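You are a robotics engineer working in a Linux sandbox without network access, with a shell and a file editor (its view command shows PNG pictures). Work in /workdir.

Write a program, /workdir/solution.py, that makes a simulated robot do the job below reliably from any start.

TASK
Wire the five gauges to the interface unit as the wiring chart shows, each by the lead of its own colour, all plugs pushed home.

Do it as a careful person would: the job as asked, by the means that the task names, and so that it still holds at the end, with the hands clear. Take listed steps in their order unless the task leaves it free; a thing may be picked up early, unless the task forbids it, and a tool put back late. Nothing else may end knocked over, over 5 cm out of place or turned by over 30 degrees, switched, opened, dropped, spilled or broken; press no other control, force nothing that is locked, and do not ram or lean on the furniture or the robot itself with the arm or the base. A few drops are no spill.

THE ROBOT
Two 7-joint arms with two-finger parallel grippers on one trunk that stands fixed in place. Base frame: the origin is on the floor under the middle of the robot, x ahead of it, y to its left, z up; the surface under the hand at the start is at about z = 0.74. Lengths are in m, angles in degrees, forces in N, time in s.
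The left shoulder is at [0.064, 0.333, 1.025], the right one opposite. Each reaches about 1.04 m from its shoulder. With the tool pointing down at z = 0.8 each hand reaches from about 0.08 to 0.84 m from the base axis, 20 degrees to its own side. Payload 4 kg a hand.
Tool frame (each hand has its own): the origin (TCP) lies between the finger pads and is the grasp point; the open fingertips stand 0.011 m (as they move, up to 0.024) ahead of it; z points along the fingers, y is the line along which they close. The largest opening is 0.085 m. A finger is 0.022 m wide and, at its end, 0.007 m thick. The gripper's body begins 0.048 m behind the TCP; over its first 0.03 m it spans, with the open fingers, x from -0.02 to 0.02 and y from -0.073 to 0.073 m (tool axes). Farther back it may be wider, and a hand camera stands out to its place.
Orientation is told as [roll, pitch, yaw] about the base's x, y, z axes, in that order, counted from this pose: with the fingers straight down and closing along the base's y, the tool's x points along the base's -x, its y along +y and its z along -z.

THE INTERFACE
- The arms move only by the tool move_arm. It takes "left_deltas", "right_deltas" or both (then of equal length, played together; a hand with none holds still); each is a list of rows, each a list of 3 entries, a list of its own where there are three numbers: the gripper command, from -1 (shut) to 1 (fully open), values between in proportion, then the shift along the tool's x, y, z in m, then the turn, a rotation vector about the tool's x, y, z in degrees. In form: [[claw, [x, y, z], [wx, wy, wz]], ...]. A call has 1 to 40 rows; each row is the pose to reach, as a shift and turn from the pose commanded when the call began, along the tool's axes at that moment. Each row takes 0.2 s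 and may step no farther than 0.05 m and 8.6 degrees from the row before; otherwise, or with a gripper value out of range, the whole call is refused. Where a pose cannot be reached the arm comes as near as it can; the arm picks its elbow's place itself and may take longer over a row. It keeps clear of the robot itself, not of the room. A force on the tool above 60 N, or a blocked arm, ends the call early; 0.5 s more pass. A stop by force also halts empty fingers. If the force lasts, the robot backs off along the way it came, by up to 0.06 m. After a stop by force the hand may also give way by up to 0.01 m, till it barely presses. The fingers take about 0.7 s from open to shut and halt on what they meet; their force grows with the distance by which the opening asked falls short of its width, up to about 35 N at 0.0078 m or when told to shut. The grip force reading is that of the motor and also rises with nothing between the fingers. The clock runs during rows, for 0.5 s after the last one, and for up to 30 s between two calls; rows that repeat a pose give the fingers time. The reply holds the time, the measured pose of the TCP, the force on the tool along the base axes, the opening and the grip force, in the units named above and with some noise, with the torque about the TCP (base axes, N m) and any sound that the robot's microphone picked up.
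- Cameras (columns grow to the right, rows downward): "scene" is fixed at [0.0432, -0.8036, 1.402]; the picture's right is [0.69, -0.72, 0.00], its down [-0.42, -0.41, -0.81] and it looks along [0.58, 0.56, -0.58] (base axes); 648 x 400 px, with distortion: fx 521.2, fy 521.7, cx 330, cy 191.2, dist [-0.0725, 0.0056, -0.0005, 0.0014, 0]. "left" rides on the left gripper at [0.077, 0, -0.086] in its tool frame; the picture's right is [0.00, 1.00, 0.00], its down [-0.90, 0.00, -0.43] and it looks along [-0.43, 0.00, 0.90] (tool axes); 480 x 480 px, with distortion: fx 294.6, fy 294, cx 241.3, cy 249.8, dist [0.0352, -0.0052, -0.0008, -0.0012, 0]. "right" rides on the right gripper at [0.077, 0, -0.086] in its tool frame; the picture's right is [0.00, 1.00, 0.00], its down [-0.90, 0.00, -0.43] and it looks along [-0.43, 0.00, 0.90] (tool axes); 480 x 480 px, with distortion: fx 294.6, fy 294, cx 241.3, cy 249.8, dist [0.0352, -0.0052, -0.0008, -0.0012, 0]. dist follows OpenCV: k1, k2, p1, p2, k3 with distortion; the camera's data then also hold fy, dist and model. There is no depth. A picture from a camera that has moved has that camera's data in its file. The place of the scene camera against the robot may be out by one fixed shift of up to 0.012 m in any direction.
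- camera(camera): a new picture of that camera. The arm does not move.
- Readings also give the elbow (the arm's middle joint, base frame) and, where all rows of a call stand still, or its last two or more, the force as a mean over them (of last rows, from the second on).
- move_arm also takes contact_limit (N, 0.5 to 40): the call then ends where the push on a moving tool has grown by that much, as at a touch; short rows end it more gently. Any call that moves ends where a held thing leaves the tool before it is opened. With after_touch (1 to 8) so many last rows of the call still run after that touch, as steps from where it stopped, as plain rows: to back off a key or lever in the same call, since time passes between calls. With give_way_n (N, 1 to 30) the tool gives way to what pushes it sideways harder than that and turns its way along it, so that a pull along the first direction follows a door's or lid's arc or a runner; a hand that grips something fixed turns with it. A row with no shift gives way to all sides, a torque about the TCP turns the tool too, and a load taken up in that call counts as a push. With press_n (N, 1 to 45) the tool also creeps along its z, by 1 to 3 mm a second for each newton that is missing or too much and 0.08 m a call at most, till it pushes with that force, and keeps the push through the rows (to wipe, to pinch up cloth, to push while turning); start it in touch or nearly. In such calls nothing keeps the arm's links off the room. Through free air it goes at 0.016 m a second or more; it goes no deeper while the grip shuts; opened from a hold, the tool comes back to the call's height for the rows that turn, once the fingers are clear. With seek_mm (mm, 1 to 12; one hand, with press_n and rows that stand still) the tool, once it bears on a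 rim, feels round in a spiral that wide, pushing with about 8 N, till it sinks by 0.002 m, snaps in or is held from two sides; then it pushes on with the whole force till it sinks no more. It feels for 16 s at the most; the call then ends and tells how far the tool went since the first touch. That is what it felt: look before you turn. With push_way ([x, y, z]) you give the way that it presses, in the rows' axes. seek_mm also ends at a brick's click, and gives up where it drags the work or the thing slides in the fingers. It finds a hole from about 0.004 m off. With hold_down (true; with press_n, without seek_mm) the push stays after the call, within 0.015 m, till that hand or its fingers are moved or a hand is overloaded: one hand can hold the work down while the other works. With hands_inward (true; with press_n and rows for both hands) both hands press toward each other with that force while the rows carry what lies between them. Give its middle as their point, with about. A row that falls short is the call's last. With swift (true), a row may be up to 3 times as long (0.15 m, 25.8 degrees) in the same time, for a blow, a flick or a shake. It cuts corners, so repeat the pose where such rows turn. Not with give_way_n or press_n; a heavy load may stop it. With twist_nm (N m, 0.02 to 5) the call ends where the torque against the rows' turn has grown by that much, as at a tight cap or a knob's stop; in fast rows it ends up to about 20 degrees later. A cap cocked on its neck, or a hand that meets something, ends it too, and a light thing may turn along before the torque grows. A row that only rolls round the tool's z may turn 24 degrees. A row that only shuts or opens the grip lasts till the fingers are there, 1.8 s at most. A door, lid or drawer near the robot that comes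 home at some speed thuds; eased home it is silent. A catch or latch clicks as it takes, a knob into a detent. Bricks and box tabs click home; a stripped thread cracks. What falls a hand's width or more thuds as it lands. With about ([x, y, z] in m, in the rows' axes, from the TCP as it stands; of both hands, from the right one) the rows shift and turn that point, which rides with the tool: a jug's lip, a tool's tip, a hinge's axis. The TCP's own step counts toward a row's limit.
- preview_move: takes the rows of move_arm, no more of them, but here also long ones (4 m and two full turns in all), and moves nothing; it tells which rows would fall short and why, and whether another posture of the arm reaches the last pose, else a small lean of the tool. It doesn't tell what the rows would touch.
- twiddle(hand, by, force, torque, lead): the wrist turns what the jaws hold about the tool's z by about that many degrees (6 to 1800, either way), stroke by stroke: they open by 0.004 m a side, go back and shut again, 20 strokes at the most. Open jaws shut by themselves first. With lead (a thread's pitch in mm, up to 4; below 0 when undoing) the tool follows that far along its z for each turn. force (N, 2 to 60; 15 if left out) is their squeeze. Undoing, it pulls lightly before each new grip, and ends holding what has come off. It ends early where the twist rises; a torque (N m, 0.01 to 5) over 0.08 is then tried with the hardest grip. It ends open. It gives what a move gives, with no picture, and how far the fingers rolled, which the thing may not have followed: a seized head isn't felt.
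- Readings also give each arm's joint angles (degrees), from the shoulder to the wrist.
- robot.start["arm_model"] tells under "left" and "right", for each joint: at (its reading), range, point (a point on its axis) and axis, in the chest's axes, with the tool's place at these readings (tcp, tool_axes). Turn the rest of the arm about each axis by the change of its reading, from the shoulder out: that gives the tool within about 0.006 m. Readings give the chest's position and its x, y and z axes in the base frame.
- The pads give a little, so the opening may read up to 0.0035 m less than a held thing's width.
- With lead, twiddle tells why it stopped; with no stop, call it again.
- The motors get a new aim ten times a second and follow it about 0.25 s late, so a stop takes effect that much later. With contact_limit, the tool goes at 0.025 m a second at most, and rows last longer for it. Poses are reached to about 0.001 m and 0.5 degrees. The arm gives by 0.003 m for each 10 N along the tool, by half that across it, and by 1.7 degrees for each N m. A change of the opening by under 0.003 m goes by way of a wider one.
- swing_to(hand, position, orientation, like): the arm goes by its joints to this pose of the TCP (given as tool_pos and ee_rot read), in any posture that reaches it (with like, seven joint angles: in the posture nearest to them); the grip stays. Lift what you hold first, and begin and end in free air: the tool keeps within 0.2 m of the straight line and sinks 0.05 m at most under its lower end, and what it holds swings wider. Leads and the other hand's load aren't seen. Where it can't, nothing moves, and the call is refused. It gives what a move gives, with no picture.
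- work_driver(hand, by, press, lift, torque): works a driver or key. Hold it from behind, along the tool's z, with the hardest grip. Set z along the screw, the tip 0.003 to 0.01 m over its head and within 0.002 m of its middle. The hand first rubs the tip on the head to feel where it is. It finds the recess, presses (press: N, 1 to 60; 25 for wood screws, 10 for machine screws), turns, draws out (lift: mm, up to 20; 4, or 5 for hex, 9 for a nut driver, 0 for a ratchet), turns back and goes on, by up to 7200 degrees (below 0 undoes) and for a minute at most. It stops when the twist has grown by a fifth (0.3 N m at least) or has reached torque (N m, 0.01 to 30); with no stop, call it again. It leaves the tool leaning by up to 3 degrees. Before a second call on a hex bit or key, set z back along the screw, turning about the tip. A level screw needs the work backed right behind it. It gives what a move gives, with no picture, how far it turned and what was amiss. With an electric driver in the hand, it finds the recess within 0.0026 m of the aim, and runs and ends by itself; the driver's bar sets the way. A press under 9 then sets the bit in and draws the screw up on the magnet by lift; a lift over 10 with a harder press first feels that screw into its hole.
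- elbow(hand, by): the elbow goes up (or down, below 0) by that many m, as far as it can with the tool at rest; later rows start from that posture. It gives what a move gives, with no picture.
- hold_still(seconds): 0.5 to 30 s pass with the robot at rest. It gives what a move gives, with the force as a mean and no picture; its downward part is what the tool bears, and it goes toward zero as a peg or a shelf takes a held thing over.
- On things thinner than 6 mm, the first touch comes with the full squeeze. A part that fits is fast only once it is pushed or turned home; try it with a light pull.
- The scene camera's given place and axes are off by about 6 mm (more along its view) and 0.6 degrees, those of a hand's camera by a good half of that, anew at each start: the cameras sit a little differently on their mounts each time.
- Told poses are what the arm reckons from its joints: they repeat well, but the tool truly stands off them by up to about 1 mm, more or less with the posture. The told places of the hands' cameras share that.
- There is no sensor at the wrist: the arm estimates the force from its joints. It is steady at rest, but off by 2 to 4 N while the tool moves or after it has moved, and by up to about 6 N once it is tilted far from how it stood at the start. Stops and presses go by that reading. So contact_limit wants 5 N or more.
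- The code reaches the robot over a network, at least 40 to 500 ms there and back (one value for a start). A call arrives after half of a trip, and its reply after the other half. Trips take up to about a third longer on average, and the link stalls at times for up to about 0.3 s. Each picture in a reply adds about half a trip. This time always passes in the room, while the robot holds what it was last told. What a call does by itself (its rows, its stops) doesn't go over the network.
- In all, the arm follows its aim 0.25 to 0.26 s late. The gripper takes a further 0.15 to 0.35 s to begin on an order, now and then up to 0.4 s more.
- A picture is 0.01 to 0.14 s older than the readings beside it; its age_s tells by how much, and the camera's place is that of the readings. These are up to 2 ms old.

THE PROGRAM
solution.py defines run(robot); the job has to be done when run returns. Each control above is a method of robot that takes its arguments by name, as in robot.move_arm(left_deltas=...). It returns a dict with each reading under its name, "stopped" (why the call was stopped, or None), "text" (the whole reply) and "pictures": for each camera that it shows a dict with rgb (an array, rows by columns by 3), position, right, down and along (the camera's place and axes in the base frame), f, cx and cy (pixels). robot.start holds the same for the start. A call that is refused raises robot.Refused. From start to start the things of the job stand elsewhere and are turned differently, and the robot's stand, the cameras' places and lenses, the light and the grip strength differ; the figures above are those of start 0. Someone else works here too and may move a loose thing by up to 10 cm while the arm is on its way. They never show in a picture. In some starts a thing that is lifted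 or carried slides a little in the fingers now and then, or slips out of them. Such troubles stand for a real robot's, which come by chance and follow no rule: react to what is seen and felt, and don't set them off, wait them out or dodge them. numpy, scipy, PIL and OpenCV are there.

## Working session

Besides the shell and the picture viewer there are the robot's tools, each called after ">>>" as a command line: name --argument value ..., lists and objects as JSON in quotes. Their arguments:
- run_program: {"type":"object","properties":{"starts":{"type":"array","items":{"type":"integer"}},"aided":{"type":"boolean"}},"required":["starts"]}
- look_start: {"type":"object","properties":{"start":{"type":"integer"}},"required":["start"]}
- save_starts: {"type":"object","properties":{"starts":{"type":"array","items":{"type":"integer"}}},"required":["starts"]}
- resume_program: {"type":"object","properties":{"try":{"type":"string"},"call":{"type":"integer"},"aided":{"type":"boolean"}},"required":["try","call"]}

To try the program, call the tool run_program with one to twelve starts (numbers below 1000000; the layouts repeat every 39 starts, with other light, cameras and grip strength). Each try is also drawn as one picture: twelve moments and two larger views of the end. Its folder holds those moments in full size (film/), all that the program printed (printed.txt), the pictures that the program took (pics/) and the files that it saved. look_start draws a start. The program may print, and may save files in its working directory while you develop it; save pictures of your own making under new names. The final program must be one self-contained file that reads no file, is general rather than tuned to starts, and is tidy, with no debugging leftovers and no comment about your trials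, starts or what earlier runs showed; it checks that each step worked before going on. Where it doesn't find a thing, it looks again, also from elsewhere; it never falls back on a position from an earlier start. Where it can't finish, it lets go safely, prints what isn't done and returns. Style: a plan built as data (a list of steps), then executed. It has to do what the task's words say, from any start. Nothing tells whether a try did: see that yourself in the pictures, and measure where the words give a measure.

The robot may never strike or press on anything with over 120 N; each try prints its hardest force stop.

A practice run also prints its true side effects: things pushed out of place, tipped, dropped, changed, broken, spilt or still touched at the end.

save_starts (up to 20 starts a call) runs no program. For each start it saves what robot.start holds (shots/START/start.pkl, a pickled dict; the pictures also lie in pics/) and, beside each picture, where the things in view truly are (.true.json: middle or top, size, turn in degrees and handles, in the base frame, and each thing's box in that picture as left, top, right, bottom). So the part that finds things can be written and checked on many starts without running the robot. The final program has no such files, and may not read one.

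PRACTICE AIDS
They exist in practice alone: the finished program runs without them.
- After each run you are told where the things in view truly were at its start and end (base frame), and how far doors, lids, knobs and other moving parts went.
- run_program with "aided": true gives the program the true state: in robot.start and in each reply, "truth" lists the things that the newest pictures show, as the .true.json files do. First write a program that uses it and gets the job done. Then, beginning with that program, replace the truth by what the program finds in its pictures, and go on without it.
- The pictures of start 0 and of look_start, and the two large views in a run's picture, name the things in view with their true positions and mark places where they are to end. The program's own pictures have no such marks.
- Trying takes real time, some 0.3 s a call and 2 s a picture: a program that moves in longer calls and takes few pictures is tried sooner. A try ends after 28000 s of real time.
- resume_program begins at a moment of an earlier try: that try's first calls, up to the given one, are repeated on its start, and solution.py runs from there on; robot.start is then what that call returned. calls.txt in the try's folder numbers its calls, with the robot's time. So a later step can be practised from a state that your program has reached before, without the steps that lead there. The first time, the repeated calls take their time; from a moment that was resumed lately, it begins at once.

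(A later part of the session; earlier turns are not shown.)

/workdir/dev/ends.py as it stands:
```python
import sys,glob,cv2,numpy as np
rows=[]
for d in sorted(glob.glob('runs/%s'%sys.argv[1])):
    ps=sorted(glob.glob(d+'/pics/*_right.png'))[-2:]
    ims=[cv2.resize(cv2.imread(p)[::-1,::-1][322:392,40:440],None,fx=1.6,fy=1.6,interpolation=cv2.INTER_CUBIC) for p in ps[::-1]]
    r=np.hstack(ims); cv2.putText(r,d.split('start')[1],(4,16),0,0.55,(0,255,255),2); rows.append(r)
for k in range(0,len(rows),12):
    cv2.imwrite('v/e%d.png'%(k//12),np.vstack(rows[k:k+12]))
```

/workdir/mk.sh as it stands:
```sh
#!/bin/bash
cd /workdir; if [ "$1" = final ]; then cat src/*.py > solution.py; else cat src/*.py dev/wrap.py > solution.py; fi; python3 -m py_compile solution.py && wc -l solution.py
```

>>> run_program --starts '[3964,3971,3958,3929,3916,3926,3927,3928,3931,3934,3924,3933]'

```text
start 3964: the program ran to its end; ended at 1024 s after 499 calls; force stops 0; side effects: none; picture: runs/032_start3964/film.png
truly, at the start (base frame, m): yellow lead middle [0.491, -0.259, 0.744]; yellow plug middle [0.61, -0.182, 0.747], turned -65.0 degrees; yellow plug middle [0.628, -0.229, 0.747], turned -63.0 degrees; red lead middle [0.483, -0.301, 0.743]; red plug middle [0.626, -0.279, 0.747], turned -85.0 degrees; red plug middle [0.616, -0.327, 0.747], turned -92.0 degrees; white lead middle [0.479, -0.347, 0.744]; white plug middle [0.611, -0.394, 0.747], turned -117.0 degrees; white plug middle [0.586, -0.44, 0.747], turned -120.0 degrees; green lead middle [0.528, -0.49, 0.743]; green plug middle [0.667, -0.45, 0.747], turned -95.0 degrees; green plug middle [0.662, -0.502, 0.747], turned -95.0 degrees; blue lead middle [0.519, -0.63, 0.743]; blue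 plug middle [0.64, -0.558, 0.747], turned -70.0 degrees; blue plug middle [0.658, -0.607, 0.747], turned -70.0 degrees; white lamp module middle [0.679, -0.015, 0.75], turned 90.0 degrees
truly, at the end (base frame, m): yellow lead middle [0.634, -0.463, 0.778]; yellow plug middle [0.697, -0.328, 0.774], turned -89.0 degrees; yellow plug middle [0.7, -0.629, 0.774], turned -93.0 degrees; red lead middle [0.625, -0.352, 0.769]; red plug middle [0.693, -0.164, 0.774], turned -87.0 degrees; red plug middle [0.7, -0.505, 0.774], turned 86.0 degrees; white lead middle [0.583, -0.466, 0.756]; white plug middle [0.699, -0.383, 0.774], turned -89.0 degrees; white plug middle [0.701, -0.548, 0.774], turned -90.0 degrees; green lead middle [0.624, -0.387, 0.761]; green plug middle [0.7, -0.466, 0.775], turned -90.0 degrees; green plug middle [0.695, -0.219, 0.774], turned -87.0 degrees; blue lead middle [0.603, -0.455, 0.76]; blue plug middle [0.696, -0.274, 0.774], turned -88.0 degrees; blue plug middle [0.701, -0.589, 0.774], turned -90.0 degrees; gauge frame middle [0.752, -0.272, 0.819], turned -89.0 degrees
take red plug in socket 2 of the interface unit - the plug had to be drawn out by its cable
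take green plug in socket 1 of the interface unit - the fingers closed on something else
take green plug in socket 1 of the interface unit - the plug is no longer where it lay
take green plug in socket 1 of the interface unit - the plug is no longer where it lay
take green plug in socket 1 of the interface unit - another cable lay between the fingers
carry green plug in socket 1 of the interface unit - the plug has to be laid down and taken anew

start 3971: the program ran to its end; ended at 741 s after 363 calls; force stops 0; side effects: none; picture: runs/032_start3971/film.png
truly, at the start (base frame, m): yellow lead middle [0.404, -0.189, 0.743]; yellow plug middle [0.507, -0.093, 0.747], turned -58.0 degrees; yellow plug middle [0.535, -0.137, 0.747], turned -58.0 degrees; red lead middle [0.327, -0.307, 0.742]; red plug middle [0.467, -0.293, 0.747], turned -95.0 degrees; red plug middle [0.463, -0.345, 0.747], turned -95.0 degrees; white lead middle [0.399, -0.36, 0.743]; white plug middle [0.532, -0.343, 0.747], turned -82.0 degrees; white plug middle [0.539, -0.395, 0.747], turned -82.0 degrees; green lead middle [0.391, -0.442, 0.743]; green plug middle [0.531, -0.431, 0.747], turned -96.0 degrees; green plug middle [0.526, -0.483, 0.747], turned -96.0 degrees; blue lead middle [0.424, -0.533, 0.743]; blue plug middle [0.564, -0.517, 0.747], turned -94.0 degrees; blue plug middle [0.56, -0.569, 0.747], turned -94.0 degrees; white lamp module middle [0.579, 0.035, 0.75], turned 90.0 degrees
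truly, at the end (base frame, m): yellow lead middle [0.485, -0.411, 0.76]; yellow plug middle [0.601, -0.58, 0.774], turned -90.0 degrees; yellow plug middle [0.589, -0.277, 0.774], turned -88.0 degrees; red lead middle [0.497, -0.312, 0.757]; red plug middle [0.584, -0.112, 0.774], turned -88.0 degrees; red plug middle [0.6, -0.457, 0.774], turned -89.0 degrees; white lead middle [0.469, -0.396, 0.754]; white plug middle [0.59, -0.332, 0.774], turned -89.0 degrees; white plug middle [0.601, -0.498, 0.774], turned -90.0 degrees; green lead middle [0.467, -0.299, 0.756]; green plug middle [0.585, -0.167, 0.774], turned -87.0 degrees; green plug middle [0.6, -0.416, 0.774], turned -90.0 degrees; blue lead middle [0.481, -0.387, 0.759]; blue plug middle [0.587, -0.222, 0.774], turned -88.0 degrees; blue plug middle [0.601, -0.539, 0.774], turned -90.0 degrees; gauge frame middle [0.643, -0.22, 0.819], turned -88.0 degrees
take white plug in socket 5 of the gauge frame - the plug had to be drawn out by its cable

start 3958: the program ran to its end; ended at 866 s after 345 calls; force stops 0; side effects: none; picture: runs/032_start3958/film.png
truly, at the start (base frame, m): yellow lead middle [0.374, -0.231, 0.742]; yellow plug middle [0.509, -0.191, 0.747], turned -84.0 degrees; yellow plug middle [0.514, -0.242, 0.747], turned -84.0 degrees; red lead middle [0.407, -0.369, 0.743]; red plug middle [0.528, -0.297, 0.747], turned -70.0 degrees; red plug middle [0.545, -0.345, 0.747], turned -73.0 degrees; white lead middle [0.449, -0.393, 0.744]; white plug middle [0.591, -0.386, 0.747], turned -96.0 degrees; white plug middle [0.582, -0.437, 0.747], turned -96.0 degrees; green lead middle [0.474, -0.505, 0.743]; green plug middle [0.612, -0.473, 0.747], turned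 -87.0 degrees; green plug middle [0.614, -0.525, 0.747], turned -87.0 degrees; blue lead middle [0.467, -0.642, 0.743]; blue plug middle [0.596, -0.587, 0.747], turned -78.0 degrees; blue plug middle [0.608, -0.638, 0.747], turned -78.0 degrees; white lamp module middle [0.629, -0.015, 0.75], turned 90.0 degrees
truly, at the end (base frame, m): yellow lead middle [0.53, -0.458, 0.763]; yellow plug middle [0.641, -0.63, 0.774], turned -92.0 degrees; yellow plug middle [0.638, -0.318, 0.774], turned -92.0 degrees; red lead middle [0.544, -0.33, 0.754]; red plug middle [0.646, -0.153, 0.774], turned -92.0 degrees; red plug middle [0.644, -0.507, 0.774], turned -92.0 degrees; white lead middle [0.508, -0.459, 0.752]; white plug middle [0.636, -0.373, 0.774], turned -93.0 degrees; white plug middle [0.643, -0.548, 0.774], turned -92.0 degrees; green lead middle [0.524, -0.339, 0.758]; green plug middle [0.645, -0.466, 0.774], turned 88.0 degrees; green plug middle [0.644, -0.208, 0.774], turned -93.0 degrees; blue lead middle [0.531, -0.425, 0.758]; blue plug middle [0.641, -0.263, 0.774], turned -92.0 degrees; blue plug middle [0.642, -0.589, 0.774], turned -92.0 degrees; gauge frame middle [0.697, -0.266, 0.819], turned -93.0 degrees

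start 3929: the program ran to its end; ended at 756 s after 362 calls; force stops 0; side effects: none; picture: runs/032_start3929/film.png
truly, at the start (base frame, m): yellow lead middle [0.461, -0.067, 0.743]; yellow plug middle [0.601, -0.073, 0.747], turned -103.0 degrees; yellow plug middle [0.59, -0.124, 0.747], turned -103.0 degrees; red lead middle [0.404, -0.276, 0.743]; red plug middle [0.521, -0.197, 0.747], turned -67.0 degrees; red plug middle [0.542, -0.245, 0.747], turned -67.0 degrees; white lead middle [0.479, -0.261, 0.747]; white plug middle [0.616, -0.279, 0.747], turned -107.0 degrees; white plug middle [0.601, -0.329, 0.747], turned -107.0 degrees; green lead middle [0.437, -0.454, 0.745]; green plug middle [0.549, -0.377, 0.747], turned -72.0 degrees; green plug middle [0.578, -0.423, 0.747], turned -70.0 degrees; blue lead middle [0.425, -0.481, 0.743]; blue plug middle [0.566, -0.478, 0.747], turned -97.0 degrees; blue plug middle [0.557, -0.53, 0.747], turned -100.0 degrees; interface unit middle [0.706, -0.448, 0.776], turned -90.0 degrees
truly, at the end (base frame, m): yellow lead middle [0.572, -0.379, 0.766]; yellow plug middle [0.65, -0.227, 0.774], turned -89.0 degrees; yellow plug middle [0.65, -0.53, 0.774], turned -90.0 degrees; red lead middle [0.546, -0.24, 0.754]; red plug middle [0.65, -0.062, 0.774], turned -90.0 degrees; red plug middle [0.65, -0.407, 0.774], turned -90.0 degrees; white lead middle [0.544, -0.342, 0.757]; white plug middle [0.65, -0.282, 0.774], turned 90.0 degrees; white plug middle [0.65, -0.447, 0.773], turned 89.0 degrees; green lead middle [0.526, -0.239, 0.753]; green plug middle [0.65, -0.117, 0.774], turned -90.0 degrees; green plug middle [0.65, -0.366, 0.774], turned -90.0 degrees; blue lead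 middle [0.538, -0.331, 0.757]; blue plug middle [0.65, -0.172, 0.774], turned -90.0 degrees; blue plug middle [0.651, -0.489, 0.774], turned -90.0 degrees; gauge frame middle [0.706, -0.172, 0.819], turned -90.0 degrees
carry white plug in socket 3 of the interface unit - the plug has to be laid down and taken anew
take green plug in socket 2 of the gauge frame - the plug had to be drawn out by its cable

start 3916: the program ran to its end; ended at 888 s after 404 calls; force stops 0; side effects: none; picture: runs/032_start3916/film.png
truly, at the start (base frame, m): yellow lead middle [0.446, -0.049, 0.743]; yellow plug middle [0.586, -0.063, 0.747], turned -106.0 degrees; yellow plug middle [0.572, -0.113, 0.747], turned -106.0 degrees; red lead middle [0.379, -0.168, 0.743]; red plug middle [0.529, -0.181, 0.747], turned -101.0 degrees; red plug middle [0.495, -0.22, 0.747], turned -95.0 degrees; white lead middle [0.408, -0.252, 0.743]; white plug middle [0.538, -0.272, 0.747], turned -114.0 degrees; white plug middle [0.538, -0.326, 0.747], turned -109.0 degrees; green lead middle [0.437, -0.374, 0.743]; green plug middle [0.577, -0.369, 0.747], turned -98.0 degrees; green plug middle [0.57, -0.421, 0.747], turned -100.0 degrees; blue lead middle [0.485, -0.429, 0.743]; blue plug middle [0.612, -0.488, 0.747], turned -127.0 degrees; blue plug middle [0.583, -0.53, 0.747], turned -126.0 degrees; gauge frame middle [0.706, -0.172, 0.819], turned -90.0 degrees
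truly, at the end (base frame, m): yellow lead middle [0.568, -0.378, 0.763]; yellow plug middle [0.65, -0.227, 0.774], turned -89.0 degrees; yellow plug middle [0.644, -0.537, 0.774], turned 66.0 degrees; red lead middle [0.545, -0.246, 0.756]; red plug middle [0.65, -0.062, 0.774], turned -90.0 degrees; red plug middle [0.644, -0.414, 0.774], turned -90.0 degrees; white lead middle [0.516, -0.358, 0.751]; white plug middle [0.65, -0.282, 0.774], turned -90.0 degrees; white plug middle [0.644, -0.455, 0.774], turned -91.0 degrees; green lead middle [0.539, -0.249, 0.754]; green plug middle [0.65, -0.117, 0.774], turned -89.0 degrees; green plug middle [0.644, -0.373, 0.774], turned -91.0 degrees; blue lead middle [0.551, -0.336, 0.763]; blue plug middle [0.65, -0.172, 0.774], turned -89.0 degrees; blue plug middle [0.644, -0.496, 0.774], turned -90.0 degrees; gauge frame middle [0.706, -0.172, 0.819], turned -90.0 degrees
take yellow plug in socket 5 of the interface unit - another cable lay between the fingers
take green plug in socket 1 of the interface unit - the plug had to be drawn out by its cable
take green plug in socket 1 of the interface unit - the plug had to be drawn out by its cable

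start 3926: the program ran to its end; ended at 962 s after 386 calls; force stops 0; side effects: none; picture: runs/032_start3926/film.png
truly, at the start (base frame, m): yellow lead middle [0.33, -0.147, 0.742]; yellow plug middle [0.477, -0.088, 0.747], turned -70.0 degrees; yellow plug middle [0.451, -0.15, 0.747], turned -72.0 degrees; red lead middle [0.39, -0.23, 0.743]; red plug middle [0.52, -0.177, 0.747], turned -76.0 degrees; red plug middle [0.531, -0.228, 0.747], turned -80.0 degrees; white lead middle [0.348, -0.325, 0.744]; white plug middle [0.483, -0.292, 0.747], turned -91.0 degrees; white plug middle [0.489, -0.349, 0.747], turned -94.0 degrees; green lead middle [0.414, -0.351, 0.743]; green plug middle [0.555, -0.35, 0.747], turned -102.0 degrees; green plug middle [0.545, -0.401, 0.747], turned -100.0 degrees; blue lead middle [0.392, -0.498, 0.743]; blue plug middle [0.532, -0.512, 0.747], turned -106.0 degrees; blue plug middle [0.517, -0.561, 0.747], turned -106.0 degrees; interface unit middle [0.643, -0.445, 0.776], turned -92.0 degrees
truly, at the end (base frame, m): yellow lead middle [0.478, -0.36, 0.755]; yellow plug middle [0.6, -0.227, 0.774], turned -90.0 degrees; yellow plug middle [0.585, -0.524, 0.774], turned -93.0 degrees; red lead middle [0.487, -0.228, 0.757]; red plug middle [0.6, -0.062, 0.773], turned -90.0 degrees; red plug middle [0.59, -0.401, 0.774], turned -93.0 degrees; white lead middle [0.463, -0.346, 0.751]; white plug middle [0.6, -0.282, 0.774], turned -90.0 degrees; white plug middle [0.588, -0.442, 0.774], turned -93.0 degrees; green lead middle [0.494, -0.256, 0.757]; green plug middle [0.6, -0.117, 0.774], turned -88.0 degrees; green plug middle [0.592, -0.36, 0.774], turned -92.0 degrees; blue lead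 middle [0.483, -0.333, 0.762]; blue plug middle [0.587, -0.483, 0.774], turned -93.0 degrees; blue plug middle [0.6, -0.172, 0.774], turned -89.0 degrees; gauge frame middle [0.656, -0.172, 0.819], turned -90.0 degrees
take green plug in socket 1 of the interface unit - the plug had to be drawn out by its cable
take red plug in socket 2 of the interface unit - the plug had to be drawn out by its cable

start 3927: the program ran to its end; ended at 672 s after 321 calls; force stops 0; side effects: none; picture: runs/032_start3927/film.png
truly, at the start (base frame, m): yellow lead middle [0.461, -0.146, 0.744]; yellow plug middle [0.572, -0.056, 0.747], turned -60.0 degrees; yellow plug middle [0.592, -0.103, 0.747], turned -65.0 degrees; red lead middle [0.529, -0.155, 0.743]; red plug middle [0.666, -0.122, 0.747], turned -87.0 degrees; red plug middle [0.669, -0.174, 0.747], turned -85.0 degrees; white lead middle [0.508, -0.302, 0.745]; white plug middle [0.631, -0.25, 0.747], turned 116.0 degrees; white plug middle [0.646, -0.304, 0.747], turned 88.0 degrees; green lead middle [0.483, -0.425, 0.743]; green plug middle [0.618, -0.386, 0.747], turned -81.0 degrees; green plug middle [0.624, -0.437, 0.747], turned -86.0 degrees; blue lead middle [0.498, -0.56, 0.743]; blue plug middle [0.63, -0.511, 0.747], turned -80.0 degrees; blue plug middle [0.639, -0.562, 0.747], turned -80.0 degrees
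truly, at the end (base frame, m): yellow lead middle [0.607, -0.372, 0.765]; yellow plug middle [0.7, -0.227, 0.774], turned -90.0 degrees; yellow plug middle [0.692, -0.534, 0.774], turned -28.0 degrees; red lead middle [0.591, -0.236, 0.756]; red plug middle [0.7, -0.062, 0.774], turned -89.0 degrees; red plug middle [0.69, -0.41, 0.774], turned -89.0 degrees; white lead middle [0.58, -0.359, 0.757]; white plug middle [0.7, -0.282, 0.774], turned 90.0 degrees; white plug middle [0.691, -0.451, 0.774], turned 91.0 degrees; green lead middle [0.571, -0.243, 0.752]; green plug middle [0.7, -0.117, 0.774], turned -89.0 degrees; green plug middle [0.689, -0.37, 0.774], turned -89.0 degrees; blue lead middle [0.592, -0.343, 0.759]; blue plug middle [0.7, -0.172, 0.774], turned -89.0 degrees; blue plug middle [0.692, -0.493, 0.774], turned -89.0 degrees; gauge frame middle [0.756, -0.172, 0.819], turned -90.0 degrees

start 3928: the program ran to its end; ended at 693 s after 323 calls; force stops 0; side effects: none; picture: runs/032_start3928/film.png
truly, at the start (base frame, m): yellow lead middle [0.45, -0.102, 0.741]; yellow plug middle [0.59, -0.089, 0.747], turned -95.0 degrees; yellow plug middle [0.586, -0.14, 0.747], turned -95.0 degrees; red lead middle [0.464, -0.27, 0.742]; red plug middle [0.581, -0.189, 0.747], turned -64.0 degrees; red plug middle [0.598, -0.236, 0.747], turned -66.0 degrees; white lead middle [0.497, -0.318, 0.743]; white plug middle [0.633, -0.289, 0.747], turned -88.0 degrees; white plug middle [0.639, -0.341, 0.747], turned -89.0 degrees; green lead middle [0.543, -0.403, 0.743]; green plug middle [0.684, -0.395, 0.747], turned -98.0 degrees; green plug middle [0.676, -0.447, 0.747], turned -98.0 degrees; blue lead middle [0.564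, -0.604, 0.743]; blue plug middle [0.688, -0.538, 0.747], turned -73.0 degrees; blue plug middle [0.704, -0.587, 0.747], turned -73.0 degrees; interface unit middle [0.796, -0.46, 0.776], turned -94.0 degrees
truly, at the end (base frame, m): yellow lead middle [0.665, -0.392, 0.766]; yellow plug middle [0.744, -0.24, 0.774], turned -87.0 degrees; yellow plug middle [0.736, -0.538, 0.774], turned -94.0 degrees; red lead middle [0.633, -0.246, 0.754]; red plug middle [0.737, -0.075, 0.774], turned -87.0 degrees; red plug middle [0.744, -0.415, 0.774], turned -94.0 degrees; white lead middle [0.61, -0.373, 0.753]; white plug middle [0.747, -0.295, 0.774], turned -87.0 degrees; white plug middle [0.741, -0.455, 0.774], turned -95.0 degrees; green lead middle [0.706, -0.318, 0.768]; green plug middle [0.746, -0.374, 0.773], turned -93.0 degrees; green plug middle [0.74, -0.13, 0.774], turned -87.0 degrees; blue lead middle [0.625, -0.341, 0.757]; blue plug middle [0.742, -0.185, 0.774], turned -87.0 degrees; blue plug middle [0.738, -0.497, 0.774], turned -94.0 degrees; gauge frame middle [0.798, -0.182, 0.819], turned -87.0 degrees

start 3931: the program ran to its end; ended at 1294 s after 616 calls; force stops 0; side effects: none; picture: runs/032_start3931/film.png
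truly, at the start (base frame, m): yellow lead middle [0.505, -0.219, 0.743]; yellow plug middle [0.642, -0.188, 0.747], turned -88.0 degrees; yellow plug middle [0.645, -0.241, 0.747], turned -89.0 degrees; red lead middle [0.571, -0.236, 0.743]; red plug middle [0.709, -0.22, 0.747], turned -90.0 degrees; red plug middle [0.709, -0.271, 0.747], turned -93.0 degrees; white lead middle [0.551, -0.352, 0.743]; white plug middle [0.688, -0.32, 0.747], turned -87.0 degrees; white plug middle [0.691, -0.372, 0.747], turned -87.0 degrees; green lead middle [0.518, -0.465, 0.743]; green plug middle [0.656, -0.437, 0.747], turned -89.0 degrees; green plug middle [0.657, -0.489, 0.747], turned -89.0 degrees; blue lead middle [0.571, -0.564, 0.743]; blue plug middle [0.709, -0.593, 0.747], turned -113.0 degrees; blue plug middle [0.689, -0.641, 0.747], turned -113.0 degrees
truly, at the end (base frame, m): yellow lead middle [0.631, -0.421, 0.76]; yellow plug middle [0.738, -0.288, 0.775], turned -88.0 degrees; yellow plug middle [0.755, -0.582, 0.774], turned -92.0 degrees; red lead middle [0.641, -0.283, 0.761]; red plug middle [0.735, -0.123, 0.774], turned -88.0 degrees; red plug middle [0.755, -0.459, 0.774], turned -93.0 degrees; white lead middle [0.698, -0.358, 0.769]; white plug middle [0.738, -0.344, 0.773], turned 98.0 degrees; white plug middle [0.756, -0.5, 0.773], turned -92.0 degrees; green lead middle [0.621, -0.309, 0.752]; green plug middle [0.736, -0.178, 0.774], turned -89.0 degrees; green plug middle [0.757, -0.419, 0.773], turned -90.0 degrees; blue lead middle [0.636, -0.397, 0.765]; blue plug middle [0.756, -0.542, 0.774], turned -91.0 degrees; blue plug middle [0.737, -0.233, 0.774], turned -88.0 degrees; gauge frame middle [0.793, -0.232, 0.819], turned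 -89.0 degrees
carry white plug in socket 5 of the gauge frame - the plug has to be laid down and taken anew
carry white plug in socket 5 of the gauge frame - the plug has to be laid down and taken anew
take green plug in socket 2 of the gauge frame - the plug had to be drawn out by its cable
carry green plug in socket 2 of the gauge frame - a cable held the plug back
take green plug in socket 2 of the gauge frame - the plug had to be drawn out by its cable
carry yellow plug in socket 4 of the gauge frame - the plug has to be laid down and taken anew

start 3934: the program ran to its end; ended at 680 s after 323 calls; force stops 0; side effects: none; picture: runs/032_start3934/film.png
truly, at the start (base frame, m): yellow lead middle [0.41, -0.105, 0.741]; yellow plug middle [0.547, -0.075, 0.747], turned -88.0 degrees; yellow plug middle [0.549, -0.126, 0.747], turned -88.0 degrees; red lead middle [0.522, -0.151, 0.743]; red plug middle [0.665, -0.143, 0.747], turned -130.0 degrees; red plug middle [0.632, -0.183, 0.747], turned -130.0 degrees; white lead middle [0.454, -0.284, 0.743]; white plug middle [0.594, -0.29, 0.747], turned -103.0 degrees; white plug middle [0.583, -0.341, 0.747], turned -103.0 degrees; green lead middle [0.514, -0.476, 0.743]; green plug middle [0.626, -0.39, 0.747], turned -63.0 degrees; green plug middle [0.649, -0.436, 0.747], turned -63.0 degrees; blue lead middle [0.525, -0.595, 0.743]; blue plug middle [0.638, -0.511, 0.747], turned -64.0 degrees; blue plug middle [0.66, -0.558, 0.747], turned -64.0 degrees; interface unit middle [0.756, -0.448, 0.776], turned -90.0 degrees
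truly, at the end (base frame, m): yellow lead middle [0.59, -0.367, 0.763]; yellow plug middle [0.701, -0.53, 0.774], turned -90.0 degrees; yellow plug middle [0.7, -0.227, 0.774], turned -90.0 degrees; red lead middle [0.601, -0.243, 0.757]; red plug middle [0.7, -0.062, 0.774], turned -90.0 degrees; red plug middle [0.701, -0.407, 0.774], turned -90.0 degrees; white lead middle [0.568, -0.367, 0.752]; white plug middle [0.7, -0.282, 0.774], turned -90.0 degrees; white plug middle [0.701, -0.448, 0.774], turned -90.0 degrees; green lead middle [0.575, -0.242, 0.754]; green plug middle [0.7, -0.117, 0.774], turned -90.0 degrees; green plug middle [0.701, -0.366, 0.774], turned -90.0 degrees; blue lead middle [0.588, -0.335, 0.758]; blue plug middle [0.7, -0.172, 0.774], turned -90.0 degrees; blue plug middle [0.701, -0.489, 0.774], turned -90.0 degrees; gauge frame middle [0.756, -0.172, 0.819], turned -90.0 degrees

start 3924: the program ran to its end; ended at 783 s after 360 calls; force stops 0; side effects: none; picture: runs/032_start3924/film.png
truly, at the start (base frame, m): yellow lead middle [0.514, -0.023, 0.743]; yellow plug middle [0.654, -0.017, 0.747], turned -98.0 degrees; yellow plug middle [0.647, -0.069, 0.747], turned -98.0 degrees; red lead middle [0.518, -0.207, 0.743]; red plug middle [0.658, -0.19, 0.747], turned -94.0 degrees; red plug middle [0.655, -0.242, 0.747], turned -94.0 degrees; white lead middle [0.449, -0.314, 0.743]; white plug middle [0.586, -0.28, 0.747], turned -87.0 degrees; white plug middle [0.589, -0.332, 0.747], turned -87.0 degrees; green lead middle [0.504, -0.467, 0.744]; green plug middle [0.613, -0.377, 0.747], turned -61.0 degrees; green plug middle [0.638, -0.422, 0.747], turned -63.0 degrees; blue lead middle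 [0.497, -0.47, 0.744]; blue plug middle [0.639, -0.513, 0.747], turned -118.0 degrees; blue plug middle [0.601, -0.551, 0.747], turned -111.0 degrees; interface unit middle [0.756, -0.448, 0.776], turned -90.0 degrees
truly, at the end (base frame, m): yellow lead middle [0.587, -0.369, 0.756]; yellow plug middle [0.7, -0.227, 0.774], turned -90.0 degrees; yellow plug middle [0.702, -0.53, 0.774], turned -90.0 degrees; red lead middle [0.596, -0.236, 0.755]; red plug middle [0.7, -0.062, 0.774], turned -89.0 degrees; red plug middle [0.701, -0.407, 0.774], turned -90.0 degrees; white lead middle [0.572, -0.346, 0.753]; white plug middle [0.7, -0.282, 0.774], turned -90.0 degrees; white plug middle [0.702, -0.448, 0.774], turned -90.0 degrees; green lead middle [0.585, -0.273, 0.754]; green plug middle [0.7, -0.117, 0.774], turned -89.0 degrees; green plug middle [0.701, -0.366, 0.774], turned -90.0 degrees; blue lead middle [0.591, -0.336, 0.758]; blue plug middle [0.7, -0.172, 0.774], turned -89.0 degrees; blue plug middle [0.702, -0.489, 0.774], turned -90.0 degrees; gauge frame middle [0.756, -0.172, 0.819], turned -90.0 degrees
take blue plug in socket 3 of the gauge frame - another cable lay between the fingers

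start 3933: the program ran to its end; ended at 705 s after 318 calls; force stops 0; side effects: none; picture: runs/032_start3933/film.png
truly, at the start (base frame, m): yellow lead middle [0.5, -0.049, 0.743]; yellow plug middle [0.641, -0.056, 0.747], turned -103.0 degrees; yellow plug middle [0.629, -0.106, 0.747], turned -103.0 degrees; red lead middle [0.507, -0.216, 0.743]; red plug middle [0.635, -0.157, 0.747], turned -76.0 degrees; red plug middle [0.648, -0.208, 0.747], turned -77.0 degrees; white lead middle [0.455, -0.261, 0.744]; white plug middle [0.606, -0.255, 0.747], turned -93.0 degrees; white plug middle [0.578, -0.308, 0.747], turned -96.0 degrees; green lead middle [0.499, -0.429, 0.743]; green plug middle [0.618, -0.354, 0.747], turned -68.0 degrees; green plug middle [0.637, -0.403, 0.747], turned -68.0 degrees; blue lead middle [0.528, -0.598, 0.743]; blue plug middle [0.629, -0.5, 0.747], turned -57.0 degrees; blue plug middle [0.658, -0.544, 0.747], turned -57.0 degrees; interface unit middle [0.756, -0.448, 0.776], turned -90.0 degrees
truly, at the end (base frame, m): yellow lead middle [0.614, -0.369, 0.763]; yellow plug middle [0.7, -0.227, 0.774], turned -90.0 degrees; yellow plug middle [0.701, -0.53, 0.774], turned -90.0 degrees; red lead middle [0.596, -0.246, 0.757]; red plug middle [0.7, -0.062, 0.774], turned -89.0 degrees; red plug middle [0.701, -0.407, 0.774], turned -90.0 degrees; white lead middle [0.567, -0.361, 0.752]; white plug middle [0.7, -0.282, 0.774], turned -90.0 degrees; white plug middle [0.701, -0.448, 0.774], turned -90.0 degrees; green lead middle [0.576, -0.252, 0.753]; green plug middle [0.7, -0.118, 0.774], turned -88.0 degrees; green plug middle [0.7, -0.366, 0.774], turned -90.0 degrees; blue lead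 middle [0.603, -0.356, 0.758]; blue plug middle [0.7, -0.172, 0.774], turned -89.0 degrees; blue plug middle [0.701, -0.489, 0.774], turned -90.0 degrees; gauge frame middle [0.756, -0.172, 0.819], turned -90.0 degrees
```

```bash
cd /workdir && cp solution.py dev/final_v8.py && cp -r src dev/src_v8 && python3 dev/ends.py '032*'
```

```text
(no output)
```

View /workdir/v/e0.png

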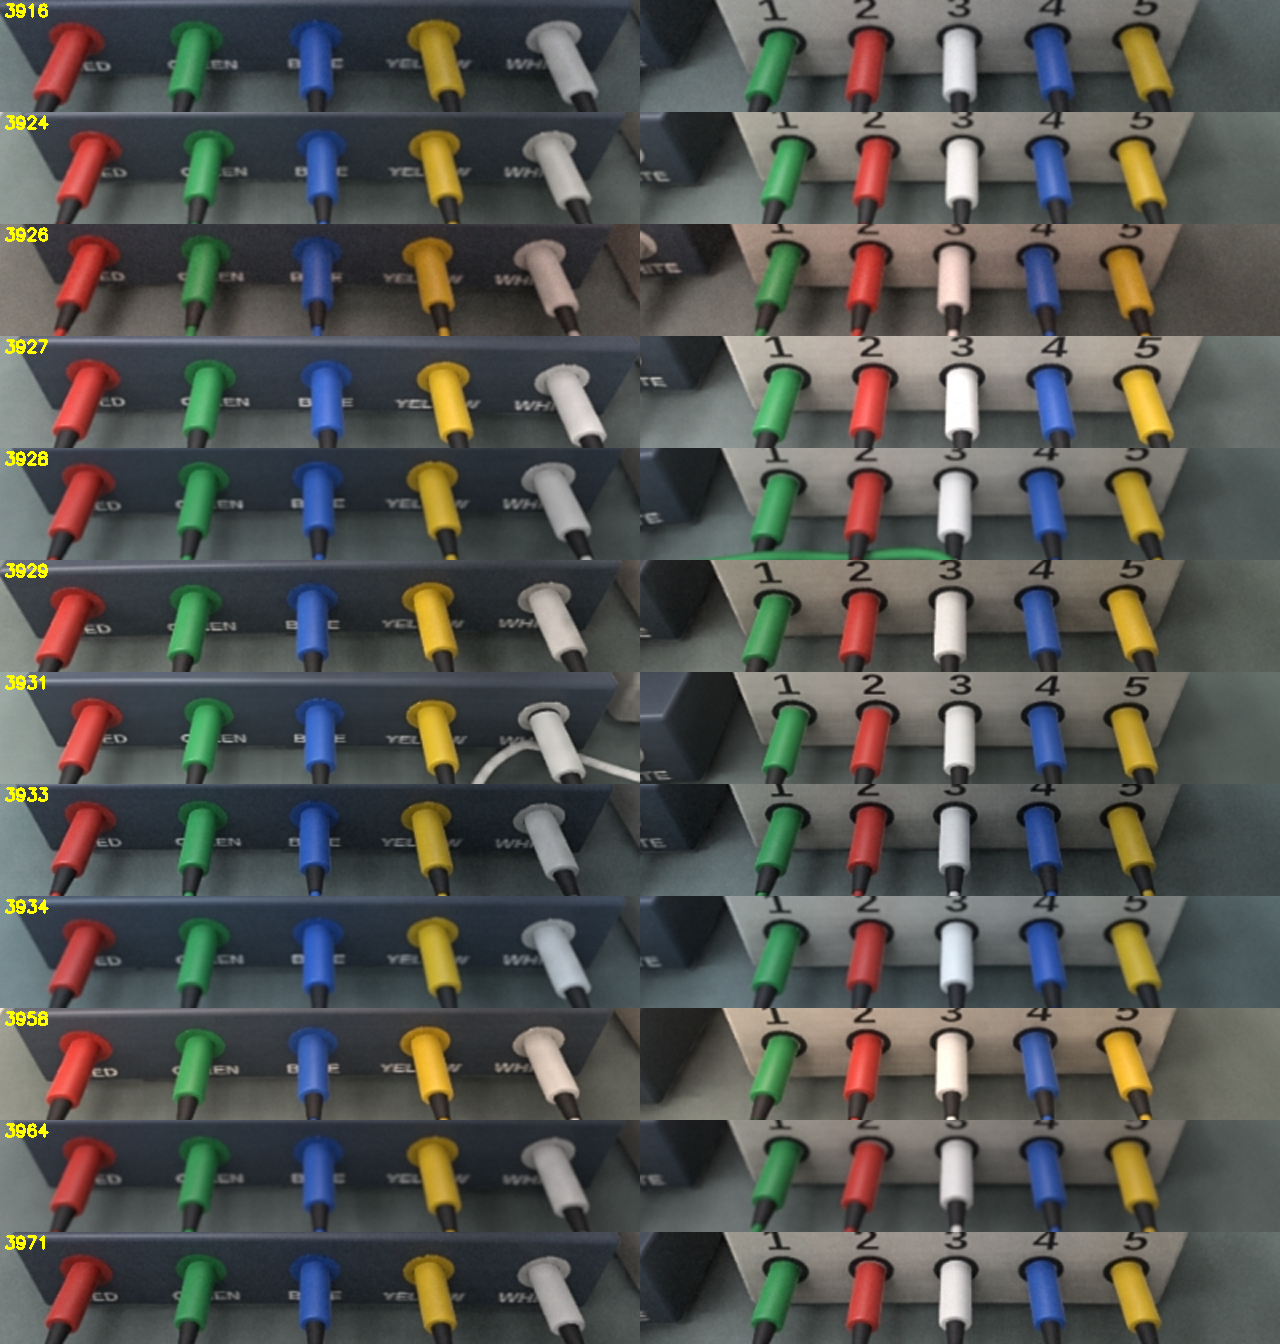

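View /workdir/runs/032_start3931/film.png

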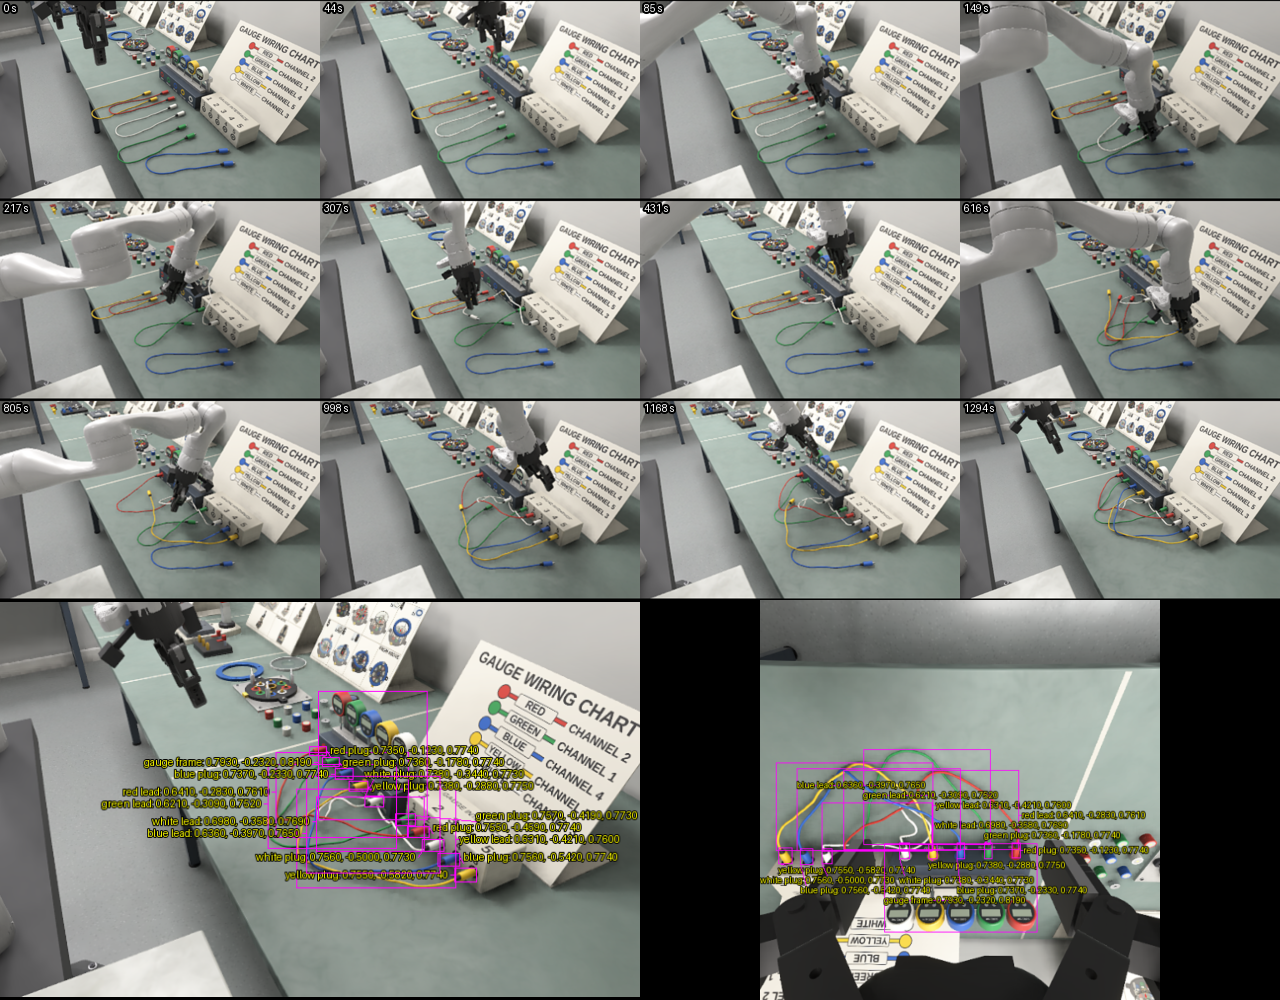

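```bash
cd /workdir && cat > solution.py <<'E'
import numpy as np
def run(robot):
    T={}
    for cam in ('scene','right'):
        for t in robot.camera(camera=cam)['truth']:
            if t['name'].endswith('plug') or t['name'] in ('gauge frame','interface unit'):
                T[t['name'],round(t['centre'][1],3)]=t
    for k,t in sorted(T.items(),key=lambda kv:-kv[0][1]): print(t['name'],t['centre'],t.get('yaw'),t.get('tilt'))
E
```

```text
(no output)
```

>>> resume_program --try "032_start3931" --call 616 --aided true

```text
start 3931: the program ran to its end; ended at 1295 s after 2 calls; force stops 0; side effects: none; picture: runs/033_start3931/film.png
truly, at the start (base frame, m): yellow lead middle [0.505, -0.219, 0.743]; yellow plug middle [0.642, -0.188, 0.747], turned -88.0 degrees; yellow plug middle [0.645, -0.241, 0.747], turned -89.0 degrees; red lead middle [0.571, -0.236, 0.743]; red plug middle [0.709, -0.22, 0.747], turned -90.0 degrees; red plug middle [0.709, -0.271, 0.747], turned -93.0 degrees; white lead middle [0.551, -0.352, 0.743]; white plug middle [0.688, -0.32, 0.747], turned -87.0 degrees; white plug middle [0.691, -0.372, 0.747], turned -87.0 degrees; green lead middle [0.518, -0.465, 0.743]; green plug middle [0.656, -0.437, 0.747], turned -89.0 degrees; green plug middle [0.657, -0.489, 0.747], turned -89.0 degrees; blue lead middle [0.571, -0.564, 0.743]; blue plug middle [0.709, -0.593, 0.747], turned -113.0 degrees; blue plug middle [0.689, -0.641, 0.747], turned -113.0 degrees
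truly, at the end (base frame, m): yellow lead middle [0.631, -0.421, 0.76]; yellow plug middle [0.738, -0.288, 0.775], turned -88.0 degrees; yellow plug middle [0.755, -0.582, 0.774], turned -92.0 degrees; red lead middle [0.641, -0.283, 0.761]; red plug middle [0.735, -0.123, 0.774], turned -88.0 degrees; red plug middle [0.755, -0.459, 0.774], turned -93.0 degrees; white lead middle [0.698, -0.358, 0.769]; white plug middle [0.738, -0.344, 0.773], turned 98.0 degrees; white plug middle [0.756, -0.5, 0.773], turned -92.0 degrees; green lead middle [0.621, -0.309, 0.752]; green plug middle [0.736, -0.178, 0.774], turned -89.0 degrees; green plug middle [0.757, -0.419, 0.773], turned -90.0 degrees; blue lead middle [0.636, -0.397, 0.765]; blue plug middle [0.756, -0.542, 0.774], turned -91.0 degrees; blue plug middle [0.737, -0.233, 0.774], turned -88.0 degrees; gauge frame middle [0.793, -0.232, 0.819], turned -89.0 degrees
red plug [0.735, -0.123, 0.774] -88.0 90
green plug [0.736, -0.178, 0.774] -89.0 90
gauge frame [0.793, -0.232, 0.819] -89.0 0
blue plug [0.737, -0.233, 0.774] -88.0 89
yellow plug [0.738, -0.288, 0.775] -88.0 88
white plug [0.738, -0.344, 0.773] 98.0 93
green plug [0.757, -0.419, 0.773] -90.0 93
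red plug [0.755, -0.459, 0.774] -93.0 89
white plug [0.756, -0.5, 0.773] -92.0 92
blue plug [0.756, -0.542, 0.774] -91.0 90
yellow plug [0.755, -0.582, 0.774] -92.0 91
```

```bash
cd /workdir && ./mk.sh final && cmp solution.py dev/final_v8.py && echo same
```

```text
1469 solution.py
same
```

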